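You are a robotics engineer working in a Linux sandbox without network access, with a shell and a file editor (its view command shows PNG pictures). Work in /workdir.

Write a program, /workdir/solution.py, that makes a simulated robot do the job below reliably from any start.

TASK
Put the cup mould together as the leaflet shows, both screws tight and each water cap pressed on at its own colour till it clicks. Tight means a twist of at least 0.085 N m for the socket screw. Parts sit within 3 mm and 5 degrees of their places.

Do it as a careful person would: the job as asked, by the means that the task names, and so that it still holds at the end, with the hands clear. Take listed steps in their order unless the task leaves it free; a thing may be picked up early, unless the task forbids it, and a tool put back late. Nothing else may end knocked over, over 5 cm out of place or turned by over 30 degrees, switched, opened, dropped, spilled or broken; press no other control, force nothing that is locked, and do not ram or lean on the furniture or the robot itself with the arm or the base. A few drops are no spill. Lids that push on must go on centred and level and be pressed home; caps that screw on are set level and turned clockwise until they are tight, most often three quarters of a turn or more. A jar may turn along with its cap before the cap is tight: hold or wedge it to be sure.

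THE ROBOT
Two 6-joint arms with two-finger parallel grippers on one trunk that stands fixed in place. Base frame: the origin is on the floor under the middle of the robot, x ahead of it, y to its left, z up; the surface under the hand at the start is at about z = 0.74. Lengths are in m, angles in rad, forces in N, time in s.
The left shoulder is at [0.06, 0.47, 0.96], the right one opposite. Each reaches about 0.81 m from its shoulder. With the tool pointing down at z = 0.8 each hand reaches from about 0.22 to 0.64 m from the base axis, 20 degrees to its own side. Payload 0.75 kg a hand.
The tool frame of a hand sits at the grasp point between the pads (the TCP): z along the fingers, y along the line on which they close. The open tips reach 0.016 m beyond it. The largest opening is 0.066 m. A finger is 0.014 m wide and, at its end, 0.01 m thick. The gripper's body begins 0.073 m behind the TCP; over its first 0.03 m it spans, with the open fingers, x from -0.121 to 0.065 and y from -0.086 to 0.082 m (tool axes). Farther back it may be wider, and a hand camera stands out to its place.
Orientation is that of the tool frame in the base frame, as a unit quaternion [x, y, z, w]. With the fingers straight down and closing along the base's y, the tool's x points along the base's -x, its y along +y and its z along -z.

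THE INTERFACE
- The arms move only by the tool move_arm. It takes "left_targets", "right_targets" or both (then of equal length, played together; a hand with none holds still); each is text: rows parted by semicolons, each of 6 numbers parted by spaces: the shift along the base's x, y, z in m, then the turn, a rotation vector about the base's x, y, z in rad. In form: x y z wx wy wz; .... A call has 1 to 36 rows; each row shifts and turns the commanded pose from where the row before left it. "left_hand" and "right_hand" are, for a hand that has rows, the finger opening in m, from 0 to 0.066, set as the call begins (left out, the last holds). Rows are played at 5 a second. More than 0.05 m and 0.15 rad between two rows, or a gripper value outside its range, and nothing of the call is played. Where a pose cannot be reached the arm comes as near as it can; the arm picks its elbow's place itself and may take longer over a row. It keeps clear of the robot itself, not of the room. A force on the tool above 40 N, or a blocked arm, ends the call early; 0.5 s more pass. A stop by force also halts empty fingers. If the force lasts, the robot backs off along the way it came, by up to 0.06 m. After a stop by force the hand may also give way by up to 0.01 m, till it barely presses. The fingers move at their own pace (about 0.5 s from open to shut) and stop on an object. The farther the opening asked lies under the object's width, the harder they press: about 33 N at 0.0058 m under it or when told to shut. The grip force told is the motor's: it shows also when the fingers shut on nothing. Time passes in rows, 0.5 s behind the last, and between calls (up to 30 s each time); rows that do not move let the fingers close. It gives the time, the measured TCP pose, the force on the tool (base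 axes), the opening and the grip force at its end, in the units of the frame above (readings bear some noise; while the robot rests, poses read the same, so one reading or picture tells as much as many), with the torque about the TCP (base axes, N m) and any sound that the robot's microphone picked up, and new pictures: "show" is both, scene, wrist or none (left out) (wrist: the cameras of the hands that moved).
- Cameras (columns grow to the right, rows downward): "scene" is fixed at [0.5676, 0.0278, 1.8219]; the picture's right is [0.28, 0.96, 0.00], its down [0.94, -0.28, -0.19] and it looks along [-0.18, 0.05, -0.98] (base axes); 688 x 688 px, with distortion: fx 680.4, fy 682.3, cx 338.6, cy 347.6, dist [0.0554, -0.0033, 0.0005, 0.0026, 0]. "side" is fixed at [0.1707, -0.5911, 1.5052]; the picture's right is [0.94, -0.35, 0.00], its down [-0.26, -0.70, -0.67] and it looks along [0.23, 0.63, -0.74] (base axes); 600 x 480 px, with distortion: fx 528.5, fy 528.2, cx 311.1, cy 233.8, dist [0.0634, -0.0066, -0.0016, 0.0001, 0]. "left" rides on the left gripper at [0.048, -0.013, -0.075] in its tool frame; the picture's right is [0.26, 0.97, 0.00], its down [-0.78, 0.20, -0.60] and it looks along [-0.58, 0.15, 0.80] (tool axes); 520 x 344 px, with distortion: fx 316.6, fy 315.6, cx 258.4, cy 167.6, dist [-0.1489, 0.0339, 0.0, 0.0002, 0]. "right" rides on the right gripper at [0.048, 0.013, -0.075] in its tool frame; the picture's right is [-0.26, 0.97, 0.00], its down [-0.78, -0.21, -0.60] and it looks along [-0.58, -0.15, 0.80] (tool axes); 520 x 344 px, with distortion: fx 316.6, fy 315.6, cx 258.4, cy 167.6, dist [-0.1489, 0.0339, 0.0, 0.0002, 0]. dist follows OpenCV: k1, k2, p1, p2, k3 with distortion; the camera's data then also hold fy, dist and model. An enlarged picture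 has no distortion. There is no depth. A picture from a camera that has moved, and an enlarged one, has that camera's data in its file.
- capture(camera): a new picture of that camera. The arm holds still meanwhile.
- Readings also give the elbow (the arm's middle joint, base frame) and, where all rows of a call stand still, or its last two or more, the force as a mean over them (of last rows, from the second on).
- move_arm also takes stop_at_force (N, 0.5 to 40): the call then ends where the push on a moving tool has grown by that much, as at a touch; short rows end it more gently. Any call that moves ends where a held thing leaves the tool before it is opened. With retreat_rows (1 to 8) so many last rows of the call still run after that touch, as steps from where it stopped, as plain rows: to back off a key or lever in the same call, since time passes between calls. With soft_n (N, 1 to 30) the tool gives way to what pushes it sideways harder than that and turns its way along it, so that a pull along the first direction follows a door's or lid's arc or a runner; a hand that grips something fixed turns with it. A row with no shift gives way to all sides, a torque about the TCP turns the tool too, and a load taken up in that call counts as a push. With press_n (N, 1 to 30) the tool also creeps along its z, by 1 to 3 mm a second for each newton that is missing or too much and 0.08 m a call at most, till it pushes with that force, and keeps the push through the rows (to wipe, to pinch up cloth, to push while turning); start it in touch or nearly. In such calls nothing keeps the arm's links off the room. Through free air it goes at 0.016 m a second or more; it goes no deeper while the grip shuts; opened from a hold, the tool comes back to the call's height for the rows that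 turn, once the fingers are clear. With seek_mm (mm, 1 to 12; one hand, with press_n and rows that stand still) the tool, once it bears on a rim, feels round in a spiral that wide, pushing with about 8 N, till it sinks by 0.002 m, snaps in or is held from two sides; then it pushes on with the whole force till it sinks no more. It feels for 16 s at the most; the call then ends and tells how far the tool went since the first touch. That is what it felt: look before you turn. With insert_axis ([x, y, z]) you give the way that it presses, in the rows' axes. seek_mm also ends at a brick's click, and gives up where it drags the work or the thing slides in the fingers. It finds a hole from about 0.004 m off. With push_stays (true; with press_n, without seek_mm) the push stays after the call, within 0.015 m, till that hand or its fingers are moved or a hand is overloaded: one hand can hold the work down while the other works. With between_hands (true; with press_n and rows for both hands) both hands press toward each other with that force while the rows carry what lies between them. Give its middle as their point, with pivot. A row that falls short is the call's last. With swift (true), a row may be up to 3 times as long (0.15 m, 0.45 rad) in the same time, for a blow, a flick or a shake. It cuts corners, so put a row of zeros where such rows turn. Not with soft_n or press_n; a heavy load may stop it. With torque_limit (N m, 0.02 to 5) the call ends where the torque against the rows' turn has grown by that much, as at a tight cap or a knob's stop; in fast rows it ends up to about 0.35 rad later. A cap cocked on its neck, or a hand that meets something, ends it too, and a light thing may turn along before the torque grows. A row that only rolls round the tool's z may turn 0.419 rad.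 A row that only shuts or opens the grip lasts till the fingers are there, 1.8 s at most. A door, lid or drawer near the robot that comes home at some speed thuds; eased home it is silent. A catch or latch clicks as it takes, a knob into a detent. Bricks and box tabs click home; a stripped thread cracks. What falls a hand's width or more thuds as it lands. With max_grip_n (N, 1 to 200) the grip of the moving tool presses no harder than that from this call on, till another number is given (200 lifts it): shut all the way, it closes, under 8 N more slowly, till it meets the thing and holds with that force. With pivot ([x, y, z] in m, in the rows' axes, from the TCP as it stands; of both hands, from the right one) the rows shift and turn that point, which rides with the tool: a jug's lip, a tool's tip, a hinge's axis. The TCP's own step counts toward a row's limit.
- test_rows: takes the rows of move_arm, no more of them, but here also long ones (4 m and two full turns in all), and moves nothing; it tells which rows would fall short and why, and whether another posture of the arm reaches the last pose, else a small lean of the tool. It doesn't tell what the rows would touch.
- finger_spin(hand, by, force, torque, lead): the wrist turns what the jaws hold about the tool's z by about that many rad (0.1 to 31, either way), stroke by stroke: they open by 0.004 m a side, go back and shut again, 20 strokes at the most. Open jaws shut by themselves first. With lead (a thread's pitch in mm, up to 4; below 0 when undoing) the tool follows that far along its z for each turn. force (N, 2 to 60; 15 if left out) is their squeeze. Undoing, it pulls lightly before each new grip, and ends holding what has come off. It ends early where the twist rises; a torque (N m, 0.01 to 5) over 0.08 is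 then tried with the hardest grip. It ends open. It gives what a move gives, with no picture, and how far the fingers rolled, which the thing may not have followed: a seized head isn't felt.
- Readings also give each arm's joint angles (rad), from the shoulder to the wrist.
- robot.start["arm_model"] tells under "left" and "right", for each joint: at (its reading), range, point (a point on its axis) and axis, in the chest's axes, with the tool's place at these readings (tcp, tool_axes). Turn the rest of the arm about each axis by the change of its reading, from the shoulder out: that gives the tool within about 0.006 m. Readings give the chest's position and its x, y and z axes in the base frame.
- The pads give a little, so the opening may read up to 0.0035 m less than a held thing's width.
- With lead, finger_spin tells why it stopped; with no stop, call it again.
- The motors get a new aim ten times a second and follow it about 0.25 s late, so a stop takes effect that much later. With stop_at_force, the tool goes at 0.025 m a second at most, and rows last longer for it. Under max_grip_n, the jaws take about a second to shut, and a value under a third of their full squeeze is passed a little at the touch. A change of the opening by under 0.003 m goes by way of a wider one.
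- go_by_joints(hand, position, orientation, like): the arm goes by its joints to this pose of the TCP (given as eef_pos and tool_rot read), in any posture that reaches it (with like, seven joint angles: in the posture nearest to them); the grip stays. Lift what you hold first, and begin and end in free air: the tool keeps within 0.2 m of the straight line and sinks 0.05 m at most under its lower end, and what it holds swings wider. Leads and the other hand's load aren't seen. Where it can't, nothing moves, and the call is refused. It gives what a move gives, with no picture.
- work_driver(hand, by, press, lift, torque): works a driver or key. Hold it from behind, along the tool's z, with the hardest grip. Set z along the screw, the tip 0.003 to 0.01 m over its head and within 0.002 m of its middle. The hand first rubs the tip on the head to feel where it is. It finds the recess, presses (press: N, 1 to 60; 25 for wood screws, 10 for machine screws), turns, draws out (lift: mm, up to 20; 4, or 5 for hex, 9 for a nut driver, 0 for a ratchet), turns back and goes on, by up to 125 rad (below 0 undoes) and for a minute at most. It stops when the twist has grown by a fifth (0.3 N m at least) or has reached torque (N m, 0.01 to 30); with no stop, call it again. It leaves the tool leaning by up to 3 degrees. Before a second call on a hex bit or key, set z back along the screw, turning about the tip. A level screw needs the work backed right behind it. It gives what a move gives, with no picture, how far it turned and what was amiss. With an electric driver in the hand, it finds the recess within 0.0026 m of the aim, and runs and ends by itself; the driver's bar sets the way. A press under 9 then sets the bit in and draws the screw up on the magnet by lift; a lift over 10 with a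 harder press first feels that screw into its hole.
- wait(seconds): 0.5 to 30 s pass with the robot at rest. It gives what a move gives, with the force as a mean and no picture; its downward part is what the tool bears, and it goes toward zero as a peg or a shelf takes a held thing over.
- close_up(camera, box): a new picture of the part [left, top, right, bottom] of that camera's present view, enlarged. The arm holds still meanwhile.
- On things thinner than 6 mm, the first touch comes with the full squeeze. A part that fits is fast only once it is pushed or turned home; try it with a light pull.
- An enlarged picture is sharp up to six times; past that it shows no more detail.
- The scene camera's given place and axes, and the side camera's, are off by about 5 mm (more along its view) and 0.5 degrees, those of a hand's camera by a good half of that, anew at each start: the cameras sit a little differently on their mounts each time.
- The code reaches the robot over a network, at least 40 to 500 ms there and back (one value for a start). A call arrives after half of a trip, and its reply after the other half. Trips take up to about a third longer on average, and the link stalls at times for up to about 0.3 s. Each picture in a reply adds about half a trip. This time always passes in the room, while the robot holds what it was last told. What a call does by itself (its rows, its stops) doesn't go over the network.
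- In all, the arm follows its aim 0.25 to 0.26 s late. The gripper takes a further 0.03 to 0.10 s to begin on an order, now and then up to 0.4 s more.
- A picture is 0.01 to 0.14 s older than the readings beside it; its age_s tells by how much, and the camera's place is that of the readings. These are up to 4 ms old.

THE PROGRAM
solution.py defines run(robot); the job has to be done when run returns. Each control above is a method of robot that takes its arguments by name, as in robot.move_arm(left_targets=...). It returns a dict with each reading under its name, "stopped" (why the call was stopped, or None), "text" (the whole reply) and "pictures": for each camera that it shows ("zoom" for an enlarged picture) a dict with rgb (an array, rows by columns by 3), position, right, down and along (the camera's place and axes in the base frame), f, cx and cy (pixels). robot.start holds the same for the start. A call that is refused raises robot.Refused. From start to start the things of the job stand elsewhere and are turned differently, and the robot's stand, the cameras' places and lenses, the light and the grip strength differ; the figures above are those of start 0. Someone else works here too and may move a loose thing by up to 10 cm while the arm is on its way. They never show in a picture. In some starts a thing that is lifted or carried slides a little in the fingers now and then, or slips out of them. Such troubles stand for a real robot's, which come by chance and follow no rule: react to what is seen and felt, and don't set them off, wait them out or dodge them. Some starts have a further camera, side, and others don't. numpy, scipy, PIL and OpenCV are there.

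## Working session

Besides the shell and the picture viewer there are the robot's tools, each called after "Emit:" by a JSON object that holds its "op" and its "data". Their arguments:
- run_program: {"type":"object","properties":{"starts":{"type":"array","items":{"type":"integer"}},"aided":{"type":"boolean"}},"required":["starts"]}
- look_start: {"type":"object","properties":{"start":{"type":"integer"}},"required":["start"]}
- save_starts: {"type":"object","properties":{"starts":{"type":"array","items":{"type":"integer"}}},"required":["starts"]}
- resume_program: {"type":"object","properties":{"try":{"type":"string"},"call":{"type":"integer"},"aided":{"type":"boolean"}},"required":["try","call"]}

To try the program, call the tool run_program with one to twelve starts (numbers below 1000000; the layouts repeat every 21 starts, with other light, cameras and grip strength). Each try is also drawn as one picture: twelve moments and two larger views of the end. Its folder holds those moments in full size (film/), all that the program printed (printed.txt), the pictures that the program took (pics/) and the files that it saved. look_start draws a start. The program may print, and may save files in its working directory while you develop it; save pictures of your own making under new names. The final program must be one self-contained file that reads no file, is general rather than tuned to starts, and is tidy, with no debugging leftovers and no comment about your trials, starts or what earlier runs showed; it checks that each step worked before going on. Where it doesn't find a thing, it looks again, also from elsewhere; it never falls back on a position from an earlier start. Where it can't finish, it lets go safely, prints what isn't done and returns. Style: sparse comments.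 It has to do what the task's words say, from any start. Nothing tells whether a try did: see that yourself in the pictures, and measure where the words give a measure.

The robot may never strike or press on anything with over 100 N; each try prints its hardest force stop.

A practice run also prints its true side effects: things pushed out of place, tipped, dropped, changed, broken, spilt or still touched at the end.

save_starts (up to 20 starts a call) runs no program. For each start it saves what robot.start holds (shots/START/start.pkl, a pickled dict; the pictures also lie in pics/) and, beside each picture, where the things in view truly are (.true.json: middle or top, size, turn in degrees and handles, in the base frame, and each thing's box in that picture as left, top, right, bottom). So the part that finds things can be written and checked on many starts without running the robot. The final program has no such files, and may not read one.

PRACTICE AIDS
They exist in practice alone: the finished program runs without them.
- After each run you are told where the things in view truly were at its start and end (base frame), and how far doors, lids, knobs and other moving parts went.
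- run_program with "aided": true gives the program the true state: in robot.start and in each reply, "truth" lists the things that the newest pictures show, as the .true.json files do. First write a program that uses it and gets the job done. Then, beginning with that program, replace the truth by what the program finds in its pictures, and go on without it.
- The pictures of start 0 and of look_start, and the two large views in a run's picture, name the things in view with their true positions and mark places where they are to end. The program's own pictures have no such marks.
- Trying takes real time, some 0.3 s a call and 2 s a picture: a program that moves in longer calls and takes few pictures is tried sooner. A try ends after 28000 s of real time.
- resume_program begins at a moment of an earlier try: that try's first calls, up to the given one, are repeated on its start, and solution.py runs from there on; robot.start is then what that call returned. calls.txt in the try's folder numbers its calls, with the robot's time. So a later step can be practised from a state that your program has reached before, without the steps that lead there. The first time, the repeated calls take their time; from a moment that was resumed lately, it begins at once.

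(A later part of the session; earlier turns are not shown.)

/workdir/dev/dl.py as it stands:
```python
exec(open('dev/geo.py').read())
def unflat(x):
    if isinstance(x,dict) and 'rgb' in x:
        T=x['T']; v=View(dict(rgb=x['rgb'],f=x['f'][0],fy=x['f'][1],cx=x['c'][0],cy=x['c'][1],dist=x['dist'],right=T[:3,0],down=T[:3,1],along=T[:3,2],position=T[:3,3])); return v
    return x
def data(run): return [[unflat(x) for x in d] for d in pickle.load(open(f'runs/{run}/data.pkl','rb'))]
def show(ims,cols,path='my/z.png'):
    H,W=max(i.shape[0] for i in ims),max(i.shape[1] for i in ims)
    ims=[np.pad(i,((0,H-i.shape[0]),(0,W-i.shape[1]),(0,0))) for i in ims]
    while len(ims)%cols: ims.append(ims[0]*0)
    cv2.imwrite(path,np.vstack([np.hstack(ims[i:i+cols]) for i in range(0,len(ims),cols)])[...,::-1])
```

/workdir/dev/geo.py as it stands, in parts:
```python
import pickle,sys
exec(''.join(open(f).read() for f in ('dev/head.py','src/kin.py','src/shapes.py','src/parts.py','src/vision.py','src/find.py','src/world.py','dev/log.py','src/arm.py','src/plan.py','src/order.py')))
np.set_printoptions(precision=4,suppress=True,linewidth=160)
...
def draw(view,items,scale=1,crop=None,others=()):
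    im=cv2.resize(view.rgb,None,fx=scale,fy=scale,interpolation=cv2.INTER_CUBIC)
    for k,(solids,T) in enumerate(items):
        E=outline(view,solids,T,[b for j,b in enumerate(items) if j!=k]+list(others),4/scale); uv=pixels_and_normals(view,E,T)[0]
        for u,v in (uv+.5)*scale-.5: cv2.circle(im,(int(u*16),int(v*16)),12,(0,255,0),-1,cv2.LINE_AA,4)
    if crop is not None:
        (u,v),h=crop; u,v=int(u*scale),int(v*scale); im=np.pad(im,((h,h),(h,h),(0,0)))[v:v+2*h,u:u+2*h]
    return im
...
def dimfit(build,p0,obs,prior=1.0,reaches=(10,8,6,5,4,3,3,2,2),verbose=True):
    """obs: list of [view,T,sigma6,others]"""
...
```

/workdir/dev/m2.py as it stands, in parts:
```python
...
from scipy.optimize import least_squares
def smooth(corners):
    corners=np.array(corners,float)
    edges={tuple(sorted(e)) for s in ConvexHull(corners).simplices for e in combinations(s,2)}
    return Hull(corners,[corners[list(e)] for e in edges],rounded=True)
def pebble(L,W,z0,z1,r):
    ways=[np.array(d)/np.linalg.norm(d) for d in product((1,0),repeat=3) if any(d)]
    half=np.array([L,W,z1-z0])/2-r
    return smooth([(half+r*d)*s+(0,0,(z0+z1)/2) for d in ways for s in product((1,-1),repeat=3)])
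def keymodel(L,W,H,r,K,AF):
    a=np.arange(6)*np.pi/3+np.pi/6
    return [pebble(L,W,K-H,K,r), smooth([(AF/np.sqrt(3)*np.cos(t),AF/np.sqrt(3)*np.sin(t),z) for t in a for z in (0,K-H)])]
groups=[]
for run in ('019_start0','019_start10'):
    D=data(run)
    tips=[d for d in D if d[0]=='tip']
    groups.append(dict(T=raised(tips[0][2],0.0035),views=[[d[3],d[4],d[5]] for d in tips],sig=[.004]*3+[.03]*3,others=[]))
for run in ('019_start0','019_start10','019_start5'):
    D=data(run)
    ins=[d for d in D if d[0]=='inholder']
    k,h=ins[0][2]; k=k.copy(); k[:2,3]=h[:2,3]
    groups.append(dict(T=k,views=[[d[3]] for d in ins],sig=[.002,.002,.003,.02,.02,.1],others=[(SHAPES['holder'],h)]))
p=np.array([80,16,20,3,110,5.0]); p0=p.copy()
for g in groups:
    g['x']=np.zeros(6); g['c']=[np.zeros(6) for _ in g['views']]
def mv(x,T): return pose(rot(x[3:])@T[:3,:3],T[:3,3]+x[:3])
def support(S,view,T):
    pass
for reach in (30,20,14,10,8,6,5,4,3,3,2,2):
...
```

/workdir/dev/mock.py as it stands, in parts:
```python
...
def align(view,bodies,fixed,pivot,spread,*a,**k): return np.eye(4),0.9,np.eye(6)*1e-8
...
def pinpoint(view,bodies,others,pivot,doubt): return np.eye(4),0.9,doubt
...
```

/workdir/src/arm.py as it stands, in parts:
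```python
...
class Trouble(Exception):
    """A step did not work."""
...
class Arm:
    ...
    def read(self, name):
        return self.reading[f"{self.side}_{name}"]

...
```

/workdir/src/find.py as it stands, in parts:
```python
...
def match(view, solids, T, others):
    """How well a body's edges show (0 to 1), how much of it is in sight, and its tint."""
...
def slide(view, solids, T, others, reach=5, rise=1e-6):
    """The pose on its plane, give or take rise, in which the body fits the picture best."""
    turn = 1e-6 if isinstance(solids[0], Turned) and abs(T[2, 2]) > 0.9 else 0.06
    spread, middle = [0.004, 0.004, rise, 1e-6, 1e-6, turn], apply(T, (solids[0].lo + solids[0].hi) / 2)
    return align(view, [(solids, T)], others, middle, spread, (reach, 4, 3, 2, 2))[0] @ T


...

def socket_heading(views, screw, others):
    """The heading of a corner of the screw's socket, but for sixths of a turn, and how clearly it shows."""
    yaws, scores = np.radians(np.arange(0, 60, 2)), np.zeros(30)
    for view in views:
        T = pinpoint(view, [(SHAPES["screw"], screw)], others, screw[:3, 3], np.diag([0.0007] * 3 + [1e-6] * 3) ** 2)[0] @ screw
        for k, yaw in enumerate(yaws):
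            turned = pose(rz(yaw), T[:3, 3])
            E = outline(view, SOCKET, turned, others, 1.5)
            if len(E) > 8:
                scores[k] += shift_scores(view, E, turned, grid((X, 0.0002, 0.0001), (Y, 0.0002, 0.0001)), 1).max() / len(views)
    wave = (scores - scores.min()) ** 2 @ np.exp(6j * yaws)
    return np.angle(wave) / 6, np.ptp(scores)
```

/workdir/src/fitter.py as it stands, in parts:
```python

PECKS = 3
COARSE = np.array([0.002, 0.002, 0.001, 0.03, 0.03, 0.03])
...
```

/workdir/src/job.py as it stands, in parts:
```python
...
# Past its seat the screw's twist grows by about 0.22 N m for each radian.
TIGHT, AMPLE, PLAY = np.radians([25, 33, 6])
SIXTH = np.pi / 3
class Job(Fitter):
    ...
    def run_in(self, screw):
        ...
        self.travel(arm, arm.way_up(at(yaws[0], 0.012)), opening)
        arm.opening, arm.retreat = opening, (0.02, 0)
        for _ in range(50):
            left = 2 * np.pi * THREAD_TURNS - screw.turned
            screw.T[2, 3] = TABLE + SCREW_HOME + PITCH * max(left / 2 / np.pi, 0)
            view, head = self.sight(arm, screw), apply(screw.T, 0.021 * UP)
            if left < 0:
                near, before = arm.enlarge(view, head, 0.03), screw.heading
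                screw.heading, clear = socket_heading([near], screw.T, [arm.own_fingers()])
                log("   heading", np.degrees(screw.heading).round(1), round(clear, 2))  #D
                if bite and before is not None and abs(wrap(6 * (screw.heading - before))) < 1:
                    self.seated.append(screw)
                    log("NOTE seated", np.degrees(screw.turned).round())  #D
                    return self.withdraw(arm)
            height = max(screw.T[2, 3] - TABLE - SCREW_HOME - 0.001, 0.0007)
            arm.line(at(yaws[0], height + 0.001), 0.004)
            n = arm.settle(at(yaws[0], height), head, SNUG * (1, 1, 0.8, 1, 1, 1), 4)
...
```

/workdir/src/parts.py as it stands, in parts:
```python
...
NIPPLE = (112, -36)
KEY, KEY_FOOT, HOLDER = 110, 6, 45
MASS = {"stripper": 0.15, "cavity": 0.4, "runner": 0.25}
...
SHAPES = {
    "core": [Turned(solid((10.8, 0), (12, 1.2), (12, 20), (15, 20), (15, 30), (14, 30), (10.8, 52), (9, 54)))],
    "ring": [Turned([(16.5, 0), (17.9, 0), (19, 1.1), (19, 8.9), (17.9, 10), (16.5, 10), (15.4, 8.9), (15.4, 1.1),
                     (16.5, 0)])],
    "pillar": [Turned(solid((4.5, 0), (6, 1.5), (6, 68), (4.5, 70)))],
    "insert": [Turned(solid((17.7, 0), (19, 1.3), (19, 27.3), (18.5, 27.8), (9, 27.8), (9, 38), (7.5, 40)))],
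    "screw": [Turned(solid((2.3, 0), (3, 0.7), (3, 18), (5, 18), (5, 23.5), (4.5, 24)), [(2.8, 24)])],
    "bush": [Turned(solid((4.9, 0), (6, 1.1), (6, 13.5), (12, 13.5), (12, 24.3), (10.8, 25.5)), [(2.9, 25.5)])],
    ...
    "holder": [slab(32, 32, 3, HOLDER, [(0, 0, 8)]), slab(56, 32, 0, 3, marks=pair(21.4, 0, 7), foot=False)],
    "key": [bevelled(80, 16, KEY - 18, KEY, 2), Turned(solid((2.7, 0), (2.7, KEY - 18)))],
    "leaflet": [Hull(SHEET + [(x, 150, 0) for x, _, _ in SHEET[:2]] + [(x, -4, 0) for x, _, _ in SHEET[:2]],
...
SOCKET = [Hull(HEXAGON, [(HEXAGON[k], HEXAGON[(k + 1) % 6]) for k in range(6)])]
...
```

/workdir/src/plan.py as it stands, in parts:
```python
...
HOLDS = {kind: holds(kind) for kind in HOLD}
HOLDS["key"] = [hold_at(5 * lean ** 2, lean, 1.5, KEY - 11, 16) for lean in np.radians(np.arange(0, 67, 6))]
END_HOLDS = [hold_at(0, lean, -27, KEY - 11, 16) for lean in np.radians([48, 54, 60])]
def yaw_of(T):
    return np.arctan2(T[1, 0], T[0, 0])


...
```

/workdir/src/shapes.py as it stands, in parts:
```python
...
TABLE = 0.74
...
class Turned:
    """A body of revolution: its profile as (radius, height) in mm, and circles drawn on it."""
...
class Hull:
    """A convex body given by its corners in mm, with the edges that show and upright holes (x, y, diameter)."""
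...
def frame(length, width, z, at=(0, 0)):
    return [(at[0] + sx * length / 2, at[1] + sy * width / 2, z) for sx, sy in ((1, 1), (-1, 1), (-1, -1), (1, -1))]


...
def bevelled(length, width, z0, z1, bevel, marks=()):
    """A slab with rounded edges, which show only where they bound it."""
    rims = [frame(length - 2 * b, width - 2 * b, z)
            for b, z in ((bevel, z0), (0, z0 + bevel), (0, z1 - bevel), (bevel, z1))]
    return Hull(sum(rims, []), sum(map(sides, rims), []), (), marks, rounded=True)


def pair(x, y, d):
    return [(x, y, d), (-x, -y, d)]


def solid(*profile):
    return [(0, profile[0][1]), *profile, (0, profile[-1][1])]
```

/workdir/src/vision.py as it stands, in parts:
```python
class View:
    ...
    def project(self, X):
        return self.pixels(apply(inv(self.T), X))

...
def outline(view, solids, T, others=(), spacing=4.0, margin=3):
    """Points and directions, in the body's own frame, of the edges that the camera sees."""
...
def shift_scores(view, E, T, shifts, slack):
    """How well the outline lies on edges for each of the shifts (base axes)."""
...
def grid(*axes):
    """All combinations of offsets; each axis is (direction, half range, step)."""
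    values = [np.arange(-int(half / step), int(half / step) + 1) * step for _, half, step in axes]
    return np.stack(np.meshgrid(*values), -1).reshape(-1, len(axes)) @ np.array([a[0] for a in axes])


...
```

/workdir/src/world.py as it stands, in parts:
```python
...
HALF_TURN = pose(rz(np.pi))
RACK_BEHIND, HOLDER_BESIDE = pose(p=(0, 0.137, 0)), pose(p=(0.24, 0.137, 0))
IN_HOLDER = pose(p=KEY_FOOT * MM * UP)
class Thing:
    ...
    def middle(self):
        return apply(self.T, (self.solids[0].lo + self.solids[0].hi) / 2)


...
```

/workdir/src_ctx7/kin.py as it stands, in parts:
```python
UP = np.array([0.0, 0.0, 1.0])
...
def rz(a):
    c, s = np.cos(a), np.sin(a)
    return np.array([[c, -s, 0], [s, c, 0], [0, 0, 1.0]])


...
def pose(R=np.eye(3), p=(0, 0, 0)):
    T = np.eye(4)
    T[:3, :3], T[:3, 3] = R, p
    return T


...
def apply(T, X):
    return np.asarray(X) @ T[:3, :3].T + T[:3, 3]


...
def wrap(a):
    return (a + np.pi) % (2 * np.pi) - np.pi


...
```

View /workdir/my/z.png

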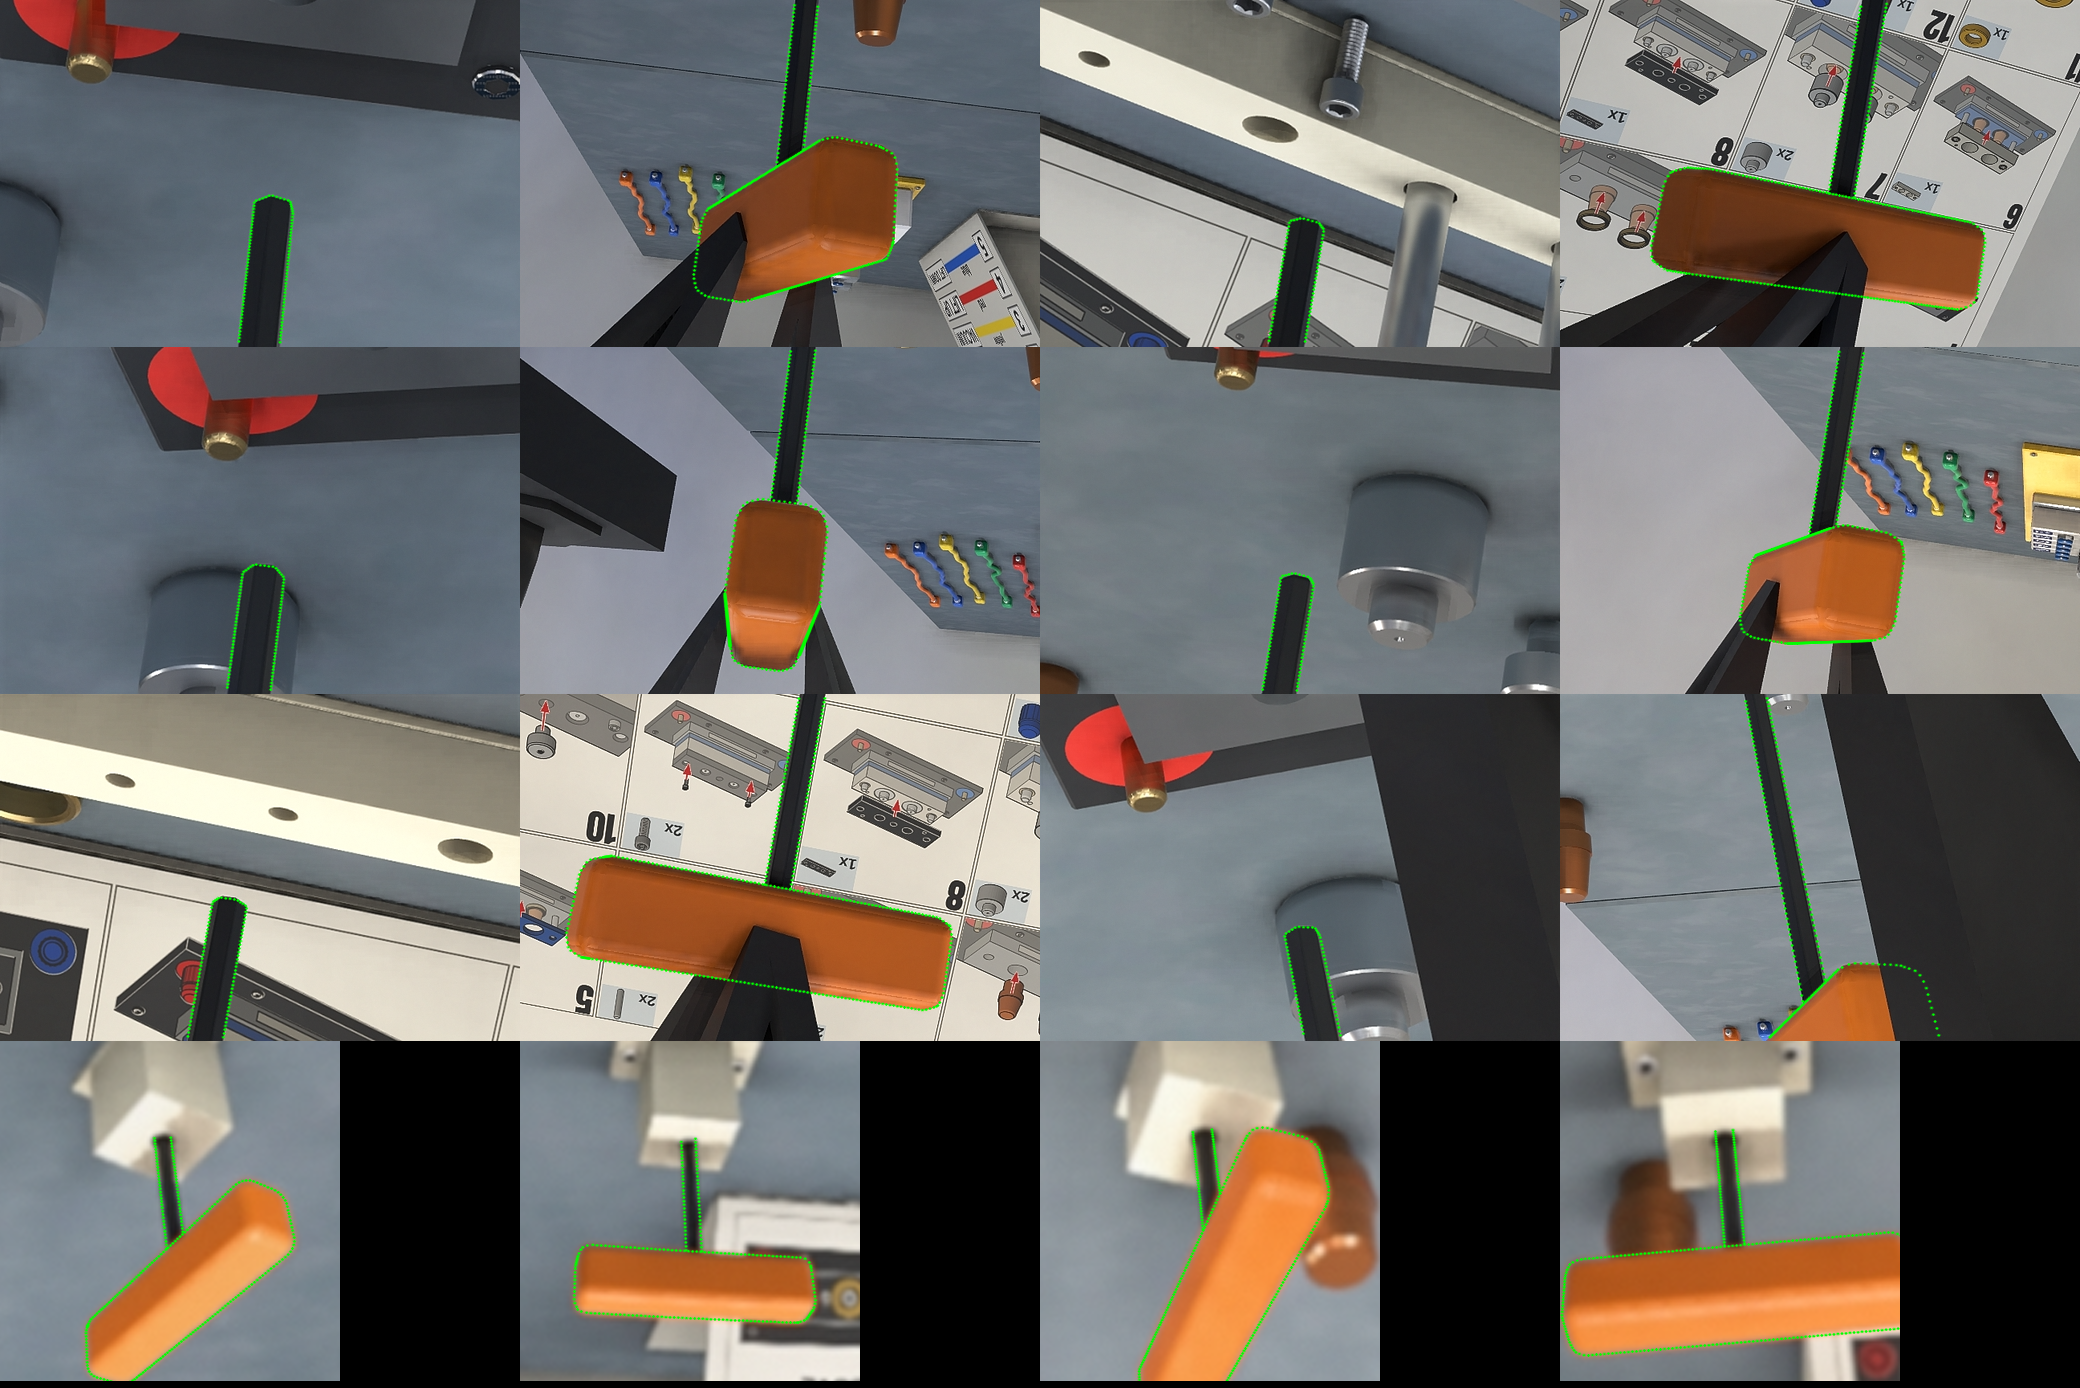

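```bash
cd /workdir && for r in runs/01[5-9]_*; do echo $r $(grep -h "NOTE end" $r/log.txt | tail -1); done; cat dev/L
```

```text
runs/015_start0 [1020 p239 1885s 2916r] NOTE end
runs/015_start1 [561 p213 1000s 1382r] NOTE end
runs/015_start2 [1198 p229 2277s 3725r] NOTE end
runs/015_start6 [1002 p227 1784s 2865r] NOTE end
runs/016_start2
runs/016_start6
runs/017_start0
runs/017_start2
runs/017_start6
runs/018_start0 [597 p194 1319s 1501r] NOTE end
runs/018_start13 [620 p173 1326s 1636r] NOTE end
runs/018_start2 [344 p104 737s 860r] NOTE end
runs/018_start5 [492 p128 1117s 1218r] NOTE end
runs/018_start6 [1132 p286 2191s 2970r] NOTE end
runs/019_start0 [126 p59 384s 292r] NOTE end
runs/019_start10 [145 p66 378s 307r] NOTE end
runs/019_start5 [67 p37 247s 205r] NOTE end
#!/bin/bash
f=runs/$1/log.txt; [ -f $f ] || f=runs/$1/printed.txt
grep -v "TEXT [a-z]* joints allow a turn about the tool's z of: [^|]*$" $f | sed "s/[a-z]* joints allow a turn about the tool's z of: [^|]*//; s/  */ /g"
```

```bash
cd /workdir && export OMP_NUM_THREADS=1 OPENBLAS_NUM_THREADS=1 && cat > dev/m3.py <<'E'
exec(open('dev/dl.py').read())
ims=[]
for run in ('019_start0','019_start10','019_start5'):
    for d in data(run):
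        if d[0]=='screw':
            v=d[-1]; c=v.project(apply(d[2],0.024*UP)).astype(int)
            im=np.pad(v.rgb,((100,100),(100,100),(0,0)))[c[1]+20:c[1]+180,c[0]+20:c[0]+180]
            ims.append(cv2.resize(im,None,fx=2,fy=2,interpolation=cv2.INTER_CUBIC))
show(ims,6)
E
python3 dev/m3.py
```

```text
(no output)
```

View /workdir/my/z.png

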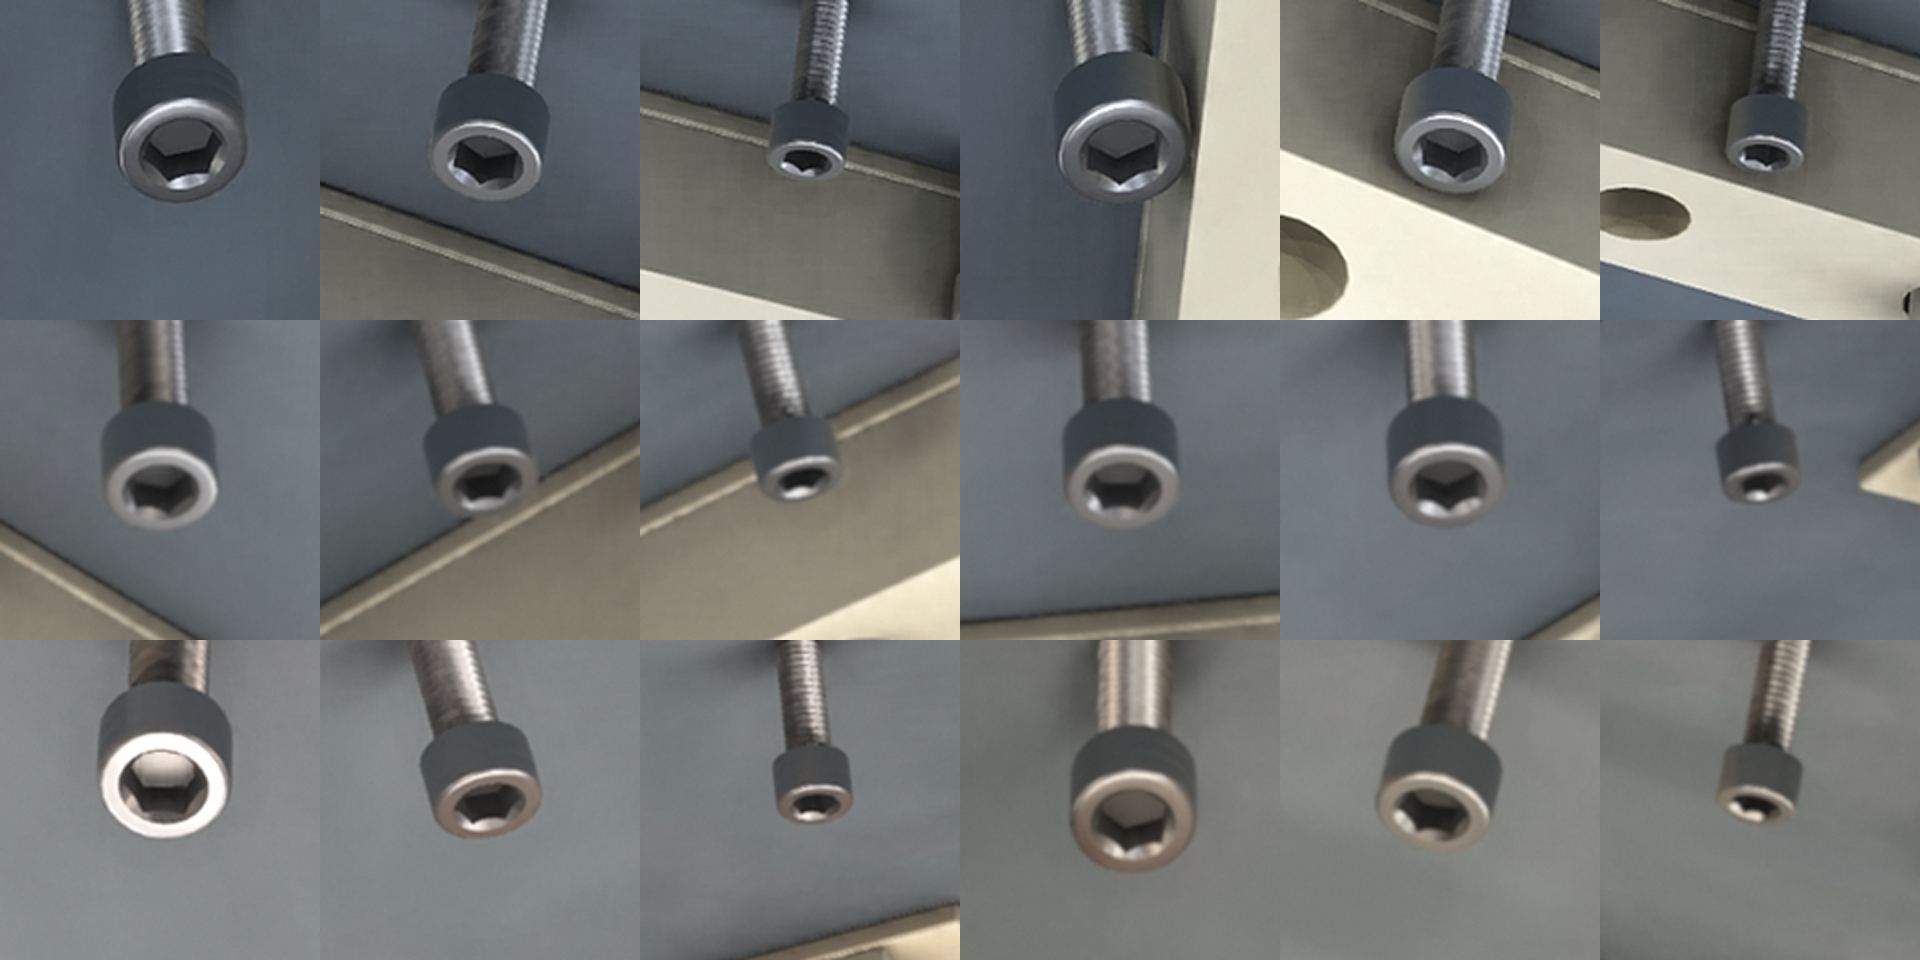

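```bash
cd /workdir && export OMP_NUM_THREADS=1 OPENBLAS_NUM_THREADS=1 && cat > dev/m4.py <<'E'
exec(open('dev/dl.py').read())
def socket(R=3.3,AF=5.1,k=1.0,floor=20.7):
    a=np.arange(25)*np.pi/12
    r=AF/2/np.cos(a%(np.pi/3)-np.pi/6)
    rim=np.c_[r*np.cos(a),r*np.sin(a),24-k*(R-r)]
    foot=rim[::4]*(1,1,0)+(0,0,floor)
    return [Hull(frame(20,20,24)+frame(20,20,23.8),[*zip(rim,rim[1:]),*zip(foot,foot[1:]),*zip(foot[1:],rim[4::4])],[(0,0,2*R)])]
def screw(R=3.3,top=4.5,sh=23.5): return [Turned(solid((2.3, 0), (3, 0.7), (3, 18), (5, 18), (5, sh), (top, 24)), [(R, 24)])]
obs=[];ims=[]
for run in ('019_start0','019_start10','019_start5'):
    for i,d in enumerate(data(run)):
        if d[0]=='screw':
            v=d[-1]
            T=pinpoint(v,[(screw(),d[2])],[],d[2][:3,3],np.diag([0.001]*3+[1e-6]*3)**2)[0]@d[2]
            yaws=np.radians(np.arange(0,60,2)); S=socket()
            sc=np.array([shift_scores(v,outline(v,S,pose(rz(y),T[:3,3]),(),1.5),pose(rz(y),T[:3,3]),grid((X,.0002,.0001),(Y,.0002,.0001)),1).max() for y in yaws])
            h=np.angle((sc-sc.min())**2@np.exp(6j*yaws))/6
            print(run,i,np.degrees(h).round(1),np.degrees(yaws[sc.argmax()]).round(),sc.max().round(2),np.ptp(sc).round(2))
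            obs.append([v,pose(rz(h),T[:3,3]),np.array([.001]*3+[1e-5,1e-5,.1])])
good=[o for i,o in enumerate(obs) if i%3<2]
def both(R,AF,k,floor,top,sh):
    return socket(R,AF,k,floor)
p=dimfit(lambda R,AF,k,floor:socket(R,AF,k,floor),dict(R=3.3,AF=5.1,k=1.0,floor=20.7),good,prior=0.3,reaches=(4,3,3,2,2,2))
for o in obs:
    print(np.degrees(yaw_of(o[1])).round(1),end=' ')
    ims.append(draw(o[0],[(socket(**p),o[1])],3,(o[0].project(apply(o[1],0.023*UP)),160)))
show(ims,6)
E
python3 dev/m4.py
```

```text
019_start0 0 11.3 12.0 0.42 0.14
019_start0 1 11.5 12.0 0.44 0.15
019_start0 2 7.2 6.0 0.39 0.07
019_start0 3 -29.1 30.0 0.43 0.15
019_start0 4 27.2 28.0 0.46 0.14
019_start0 5 -25.8 34.0 0.37 0.05
019_start10 0 -3.9 58.0 0.44 0.1
019_start10 1 -4.8 54.0 0.4 0.11
019_start10 2 -11.5 42.0 0.33 0.05
019_start10 3 21.7 20.0 0.4 0.08
019_start10 4 20.9 22.0 0.45 0.15
019_start10 5 19.2 16.0 0.32 0.07
019_start5 0 0.7 2.0 0.49 0.12
019_start5 1 2.2 4.0 0.4 0.11
019_start5 2 0.8 6.0 0.35 0.06
019_start5 3 -6.2 56.0 0.43 0.13
019_start5 4 -6.9 52.0 0.44 0.13
019_start5 5 -10.7 52.0 0.36 0.05
R=3.29(0.01) AF=5.23(0.03) k=1.15(0.07) floor=20.36(0.04) rms 0.3
10.7 10.6 7.2 -29.7 27.3 -25.8 -4.7 -4.1 -11.5 21.7 21.3 19.2 1.1 0.8 0.8 -7.3 -7.3 -10.7 
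```

View /workdir/my/z.png

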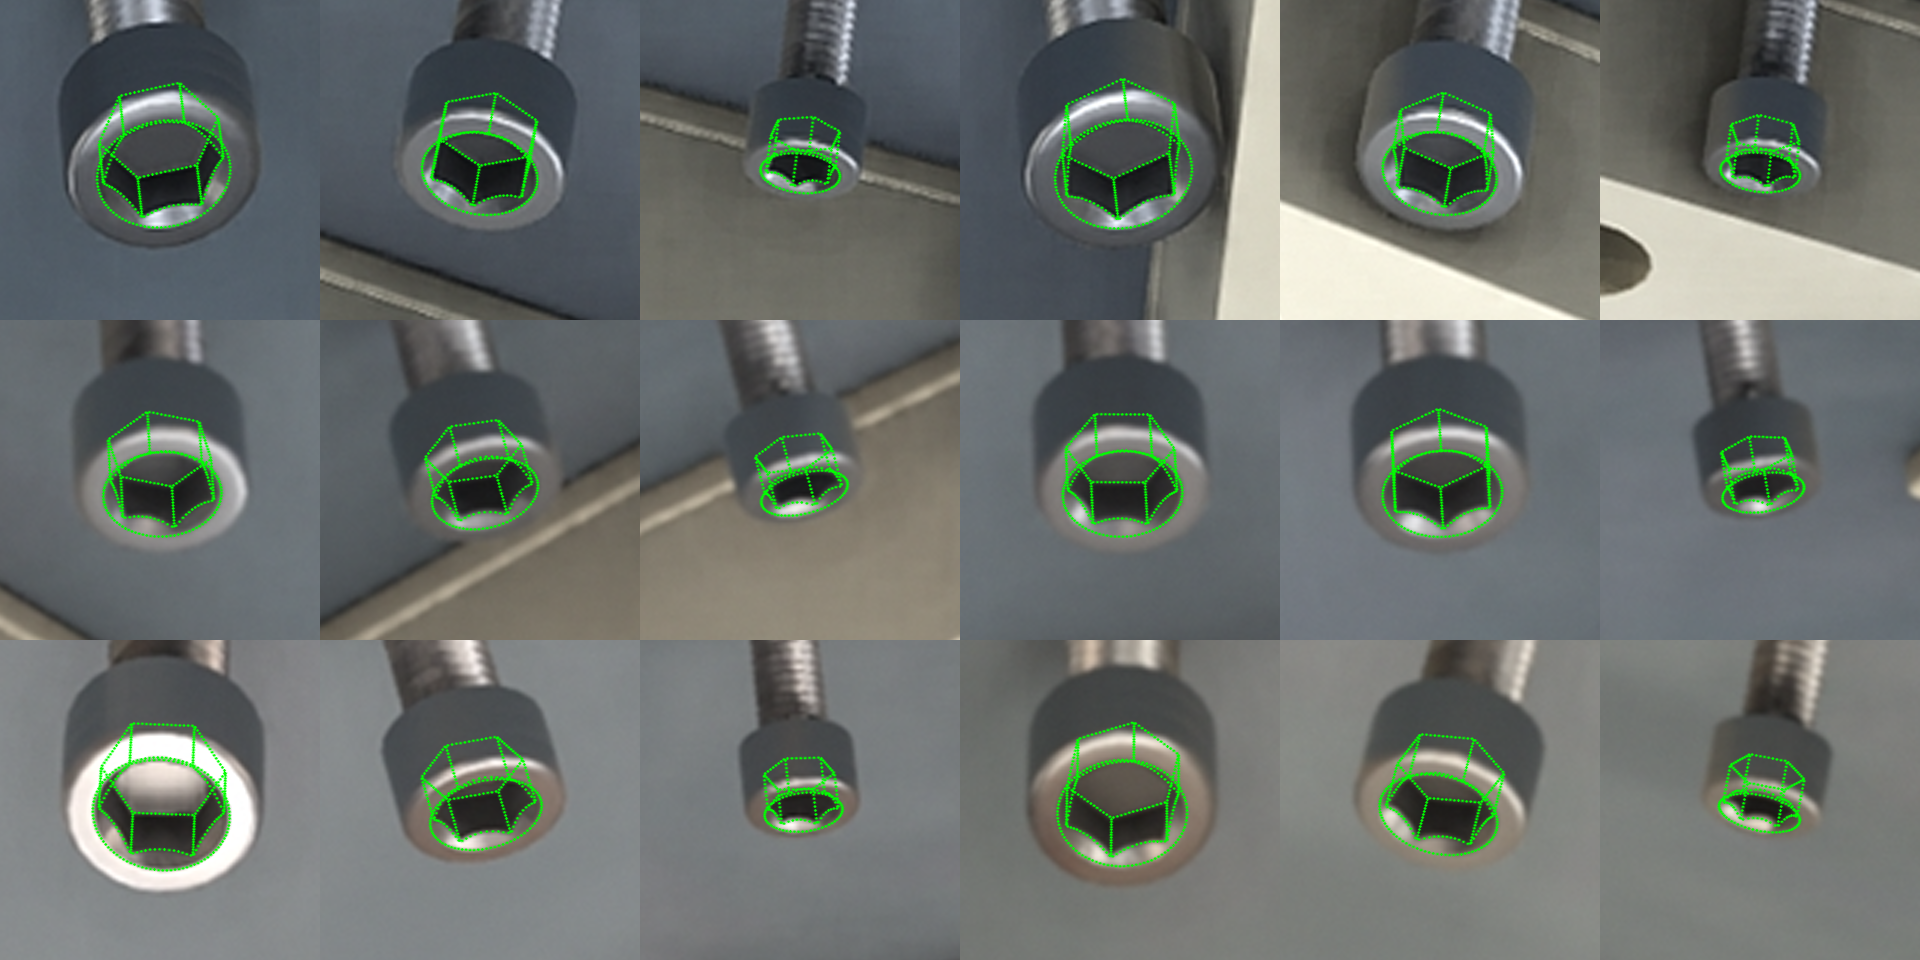

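```bash
cd /workdir && export OMP_NUM_THREADS=1 OPENBLAS_NUM_THREADS=1 && python3 - <<'E'
import re
def sub(f,a,b,n=1):
    s=open(f).read(); assert s.count(a)>=1,(f,a); assert n==0 or s.count(a)==n,(f,a,s.count(a)); open(f,'w').write(s.replace(a,b))
sub('src/shapes.py','''def pair(x, y, d):''','''def smooth(corners):
    edges = {tuple(sorted(e)) for face in ConvexHull(corners).simplices for e in combinations(face, 2)}
    return Hull(corners, np.array(corners)[sorted(edges)], rounded=True)


def pebble(size, z, r):
    """A box with all its edges rounded; z is the height of its middle."""
    ways = [np.array(d) / np.linalg.norm(d) for d in product((1, 0), repeat=3) if any(d)]
    return smooth([(np.array(size) / 2 - r + r * d) * s + z * UP for d in ways for s in product((1, -1), repeat=3)])


def hexagon(width, z, points=6):
    """Points round a hexagon that has a flat side toward x."""
    a = np.linspace(0, 2 * np.pi, points + 1)
    r = width / 2 / np.cos(a % (np.pi / 3) - np.pi / 6)
    return np.c_[-r * np.sin(a), r * np.cos(a), z + 0 * a]


def socket(width, floor, top, mouth):
    """The edges in a countersunk hexagon socket."""
    foot, rim = hexagon(width, floor), hexagon(width, top - mouth / 2, 24)
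    rim[:, 2] += np.hypot(*rim[:, :2].T)
    lines = [*zip(rim, rim[1:]), *zip(foot, foot[1:]), *zip(foot[1:], rim[4::4])]
    return Hull(frame(20, 20, top) + frame(20, 20, top - 0.4), lines, [(0, 0, mouth)])


def pair(x, y, d):''')
sub('src/parts.py','KEY, KEY_FOOT, HOLDER = 110, 6, 45','KEY, KEY_FOOT, HOLDER = 108, 4, 45')
sub('src/parts.py','[(2.8, 24)]','[(3.3, 24)]')
sub('src/parts.py','''[bevelled(80, 16, KEY - 18, KEY, 2), Turned(solid((2.7, 0), (2.7, KEY - 18)))]''','''[pebble((80.2, 16, 20), KEY - 10, 3.75), smooth([*hexagon(4.85, 0)[1:], *hexagon(4.85, KEY - 20)[1:]])]''')
s=open('src/parts.py').read()
s=re.sub(r'HEXAGON = .*\nSOCKET = .*\n','SOCKET = [socket(5.2, 20.4, 24, 6.6)]\n',s); open('src/parts.py','w').write(s)
sub('src/plan.py','KEY - 11','KEY - 10',2)
sub('src/world.py','pose(p=(0.24, 0.137, 0))','pose(p=(0.24, 0.135, 0))')
s=open('src/find.py').read()
s=s[:s.index('def socket_heading')]+'''def socket_heading(view, screw, others):
    """The heading of a flat side of the screw's socket, but for sixths of a turn, and how well it shows."""
    D = pinpoint(view, [(SHAPES["screw"], screw)], others, screw[:3, 3], np.diag([0.0007] * 3 + [1e-6] * 3) ** 2)[0]
    poses = [pose(rz(yaw), apply(D, screw[:3, 3])) for yaw in np.radians(np.arange(0, 60, 3))]
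    outlines, shifts = [outline(view, SOCKET, T, others, 1.5) for T in poses], grid((X, 2e-4, 1e-4), (Y, 2e-4, 1e-4))
    if min(map(len, outlines)) < 20:
        raise Trouble("the screw's socket is hidden")
    T = poses[np.argmax([shift_scores(view, E, T, shifts, 1).max() for E, T in zip(outlines, poses)])]
    D, share, _ = align(view, [(SOCKET, T)], others, T[:3, 3], [3e-4] * 3 + [1e-6, 1e-6, 0.1], (4, 3, 2, 2), spacing=1.5)
    return yaw_of(D @ T), share
'''
open('src/find.py','w').write(s)
sub('src/job.py','socket_heading([near],','socket_heading(near,',2)
sub('src/job.py','np.radians([25, 33, 6])','np.radians([25, 33, 8])')
sub('src/fitter.py','PECKS = 3','PECKS = 24')
E
cat > dev/m5.py <<'E'
exec(open('dev/dl.py').read())
tr={'019_start0':(-140,-61),'019_start10':(-94,172),'019_start5':(90,-158)}
for run in tr:
    for i,d in enumerate(data(run)):
        if d[0]=='screw':
            h,s=socket_heading(d[-1],d[2],[]); print(run,i,round(np.degrees(wrap(6*(h-np.radians(tr[run][i//3])))/6),1),round(s,2))
        if d[0]=='inholder':
            k,h=d[2]; k=k.copy(); k[2,3]=TABLE+.004
            T=slide(d[3],SHAPES['key'],k,[(SHAPES['holder'],h)],9); print('   key',((T-h)[:2,3]*1e3).round(1),np.degrees(yaw_of(T)).round(1),np.degrees(yaw_of(k)).round(1),round(match(d[3],SHAPES['key'],T,[(SHAPES['holder'],h)])[0],2))
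E
python3 dev/m5.py
```

```text
019_start0 0 0.6 0.67
019_start0 1 1.3 0.86
019_start0 2 -2.0 0.74
019_start0 3 1.4 0.71
019_start0 4 -1.2 0.81
019_start0 5 2.6 0.83
   key [-0.7  1.2] -89.8 -89.4 0.8
   key [0.7 0.3] -90.4 -89.4 0.78
   key [ 1.4 -1.7] -90.3 -89.4 0.71
019_start10 0 -0.8 0.65
019_start10 1 -0.5 0.77
019_start10 2 -2.1 0.43
019_start10 3 -2.3 0.68
019_start10 4 -0.5 0.79
019_start10 5 -2.3 0.56
   key [-0.3  0. ] 89.7 84.5 0.76
   key [ 0.3 -0.1] 89.7 84.5 0.75
   key [1.1 2.2] 89.2 84.5 0.63
019_start5 0 -0.1 0.7
019_start5 1 0.1 0.76
019_start5 2 -0.1 0.59
019_start5 3 0.3 0.69
019_start5 4 0.3 0.76
019_start5 5 -1.1 0.69
   key [0.5 0.1] -90.1 -90.3 0.55
   key [0.2 1.5] -90.8 -90.3 0.76
   key [-1.1 -3.2] -89.6 -90.3 0.74
```

```bash
cd /workdir && ls runs/019_start0/pics | tail -12; cat runs/019_start0/pics/058_*.json; du -sh runs/018_start6; df -h /workdir | tail -1; free -m; cat dev/mock.py; cat dev/k7.py | head -30
```

```text
129_zoom.json
129_zoom.png
135_left.json
135_left.png
136_zoom.json
136_zoom.png
139_left.json
139_left.png
140_zoom.json
140_zoom.png
151_right.json
151_right.png
3.1M	runs/018_start6
/dev/vda        252G  2.0G   80G   3% /
               total        used        free      shared  buff/cache   available
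Mem:            3987         347        3471          13         388        3640
Swap:              0           0           0
# dry run of the job's logic: ideal arms, no real vision
import sys
exec(open('dev/p1.py').read().split("if __name__")[0]); exec(''.join(open(f'src/{n}.py').read() for n in('scout','fitter','job')))
GIVE=GIVE*0; BAND=BAND*1e-3
def align(view,bodies,fixed,pivot,spread,*a,**k): return np.eye(4),0.9,np.eye(6)*1e-8
def match(*a): return 0.8,1.0,(0,0)
def pinpoint(view,bodies,others,pivot,doubt): return np.eye(4),0.9,doubt
HEAD=[0.3]
def socket_heading(*a):
    if 'read_socket' in [f.name for f in traceback.extract_stack()]: HEAD[0]-=0.3
    return HEAD[0]%(np.pi/3),0.5
def slide(view,solids,T,*a): return T
World.picture=lambda *a,**k:None
World.tiles=lambda *a:None
World.find_key=lambda *a:None
World.look_again=lambda s,*a:s.find_parts()
World.look_with_hand=lambda s,*a:s.missing() and s.find_parts()
Arm.locate=lambda *a,**k:0.9
Arm.calibrate_mount=lambda *a:None
Arm.learn_friction=lambda *a:None
orub=Arm.rub
def rub(s,point,push,radius,shift=np.zeros(3)):
    orub(s,point,push,radius,shift)
    if s.load and radius>=0.001 and push<9: s.line(raised(s.tool(),-0.006))
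Arm.rub=rub
otake=Job.take
def take(s,thing,plan): s.robot.robot.w=plan.hold.width; otake(s,thing,plan)
Job.take=take
class Ears(Arm):
    pass
orub2=Arm.rub
def rub2(s,point,push,*a):
    orub2(s,point,push,*a); s.clicks+=push==10
Arm.rub=rub2
def dump(): pass
class Mock:
    Refused=RuntimeError
    def __init__(s,i,fails=()):
        s.start=pickle.load(open(f'shots/{i}/start.pkl','rb')); s.r=dict(s.start); s.r['text']=''; s.n=0; s.fails=fails; s.w=0.01
        s.aim={a:fk(a,np.delete(s.r[a+'_joint angles'],2)*JOINT_SIGN[a]) for a in('left','right')}
    def move_arm(s,**k):
        s.r=dict(s.r); s.n+=1; s.r['stopped']=None; s.r['pictures']={}
        for a in s.aim:
            if a+'_targets' in k:
                rows=k[a+'_targets'].split(';'); assert len(rows)<=36
                for row in rows:
                    x=np.array(row.split(),float); assert np.linalg.norm(x[:3])<=.05 and np.linalg.norm(x[3:])<=.15
                    s.aim[a]=motion(x,s.aim[a][:3,3])@s.aim[a]
                s.r['t']+=len(rows)*.2+.5
                s.r[a+'_joint angles']=np.insert(ik(a,s.aim[a])*JOINT_SIGN[a],2,0)
                if a+'_hand' in k:
                    o=k[a+'_hand']; s.r[a+'_gripper_width']=o if o else (0.009 if 'run_in' in [f.name for f in traceback.extract_stack()] else s.w-.001)
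                if k.get('torque_limit',9)<.12: s.r['stopped']='torque'
                if s.n in s.fails: s.r['stopped']='mock'; s.r[a+'_gripper_width']=0 if s.n%2 else s.r[a+'_gripper_width']
        return s.r
    def capture(s,camera): return {'pictures':{camera:s.start['pictures'][camera]}}
    def close_up(s,camera,box): return {'pictures':{'zoom':s.start['pictures'][camera]}}
i=int(sys.argv[1]); LOGFILE.append(open('my/mock.txt','w'))
robot=Counted(Mock(i,[int(a) for a in sys.argv[2:]])); job=Job(robot); WORLD.append(job.world); W0=mkworld(i)
def ff(s,camera): s.things=[Thing(t.kind,t.T) for t in W0.things]; s.red_side=1; return None,None
World.find_fixtures=ff
count=[0]
def fp(s,*a,**k):
    count[0]+=1
    if count[0]%6==0:
        for kind in s.missing():
            s.things.append(Thing(kind,next(t.T for t in W0.things if t.kind==kind and all(np.abs(u.T-t.T).max()>1e-3 for u in s.things if u.kind==kind))))
World.find_parts=fp
job.work(); print('\n'.join(NOTES)); print(CALLS)
exec(open('dev/p1.py').read().split("if __name__")[0])
for i in map(int,sys.argv[1:]):
    arms=mkarms(i); w=mkworld(i); w.red_side=1; P=Planner(w,arms); t0=time.time()
    for step in STEPS[:8]:
        for t,G in zip(P.waiting(step.kind),P.goals(step.kind)): t.T=G; t.placed=True
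    screws=[t for t in w.things if t.kind=='screw']
    out=[]
    for s in screws:
        arm,hold,yaws=P.strokes(s); out.append(f'{arm.side[0]}{np.degrees(hold.lean):.0f}:{np.degrees(yaws[0]-yaws[-1]):.0f}')
    try: plan,second=P.key_plans(screws)
    except Trouble as e: print(i,out,e); continue
    arm,hold=second or (plan.arm,plan.hold)
    print(i,out,plan.arm.side,round(np.degrees(plan.hold.lean)),round(plan.take.cost,1),round(np.degrees(yaw_of(w.one('key').T@plan.take.turn))),plan.take.way,'->',arm.side,round(np.degrees(hold.lean)),[(round(c,1),np.degrees(y[[0,-1]]).round().tolist()) for c,y in (P.key_stroke(arm,hold,s) for s in screws)],round(time.time()-t0))cat: 'runs/019_start0/pics/058_*.json': No such file or directory
```

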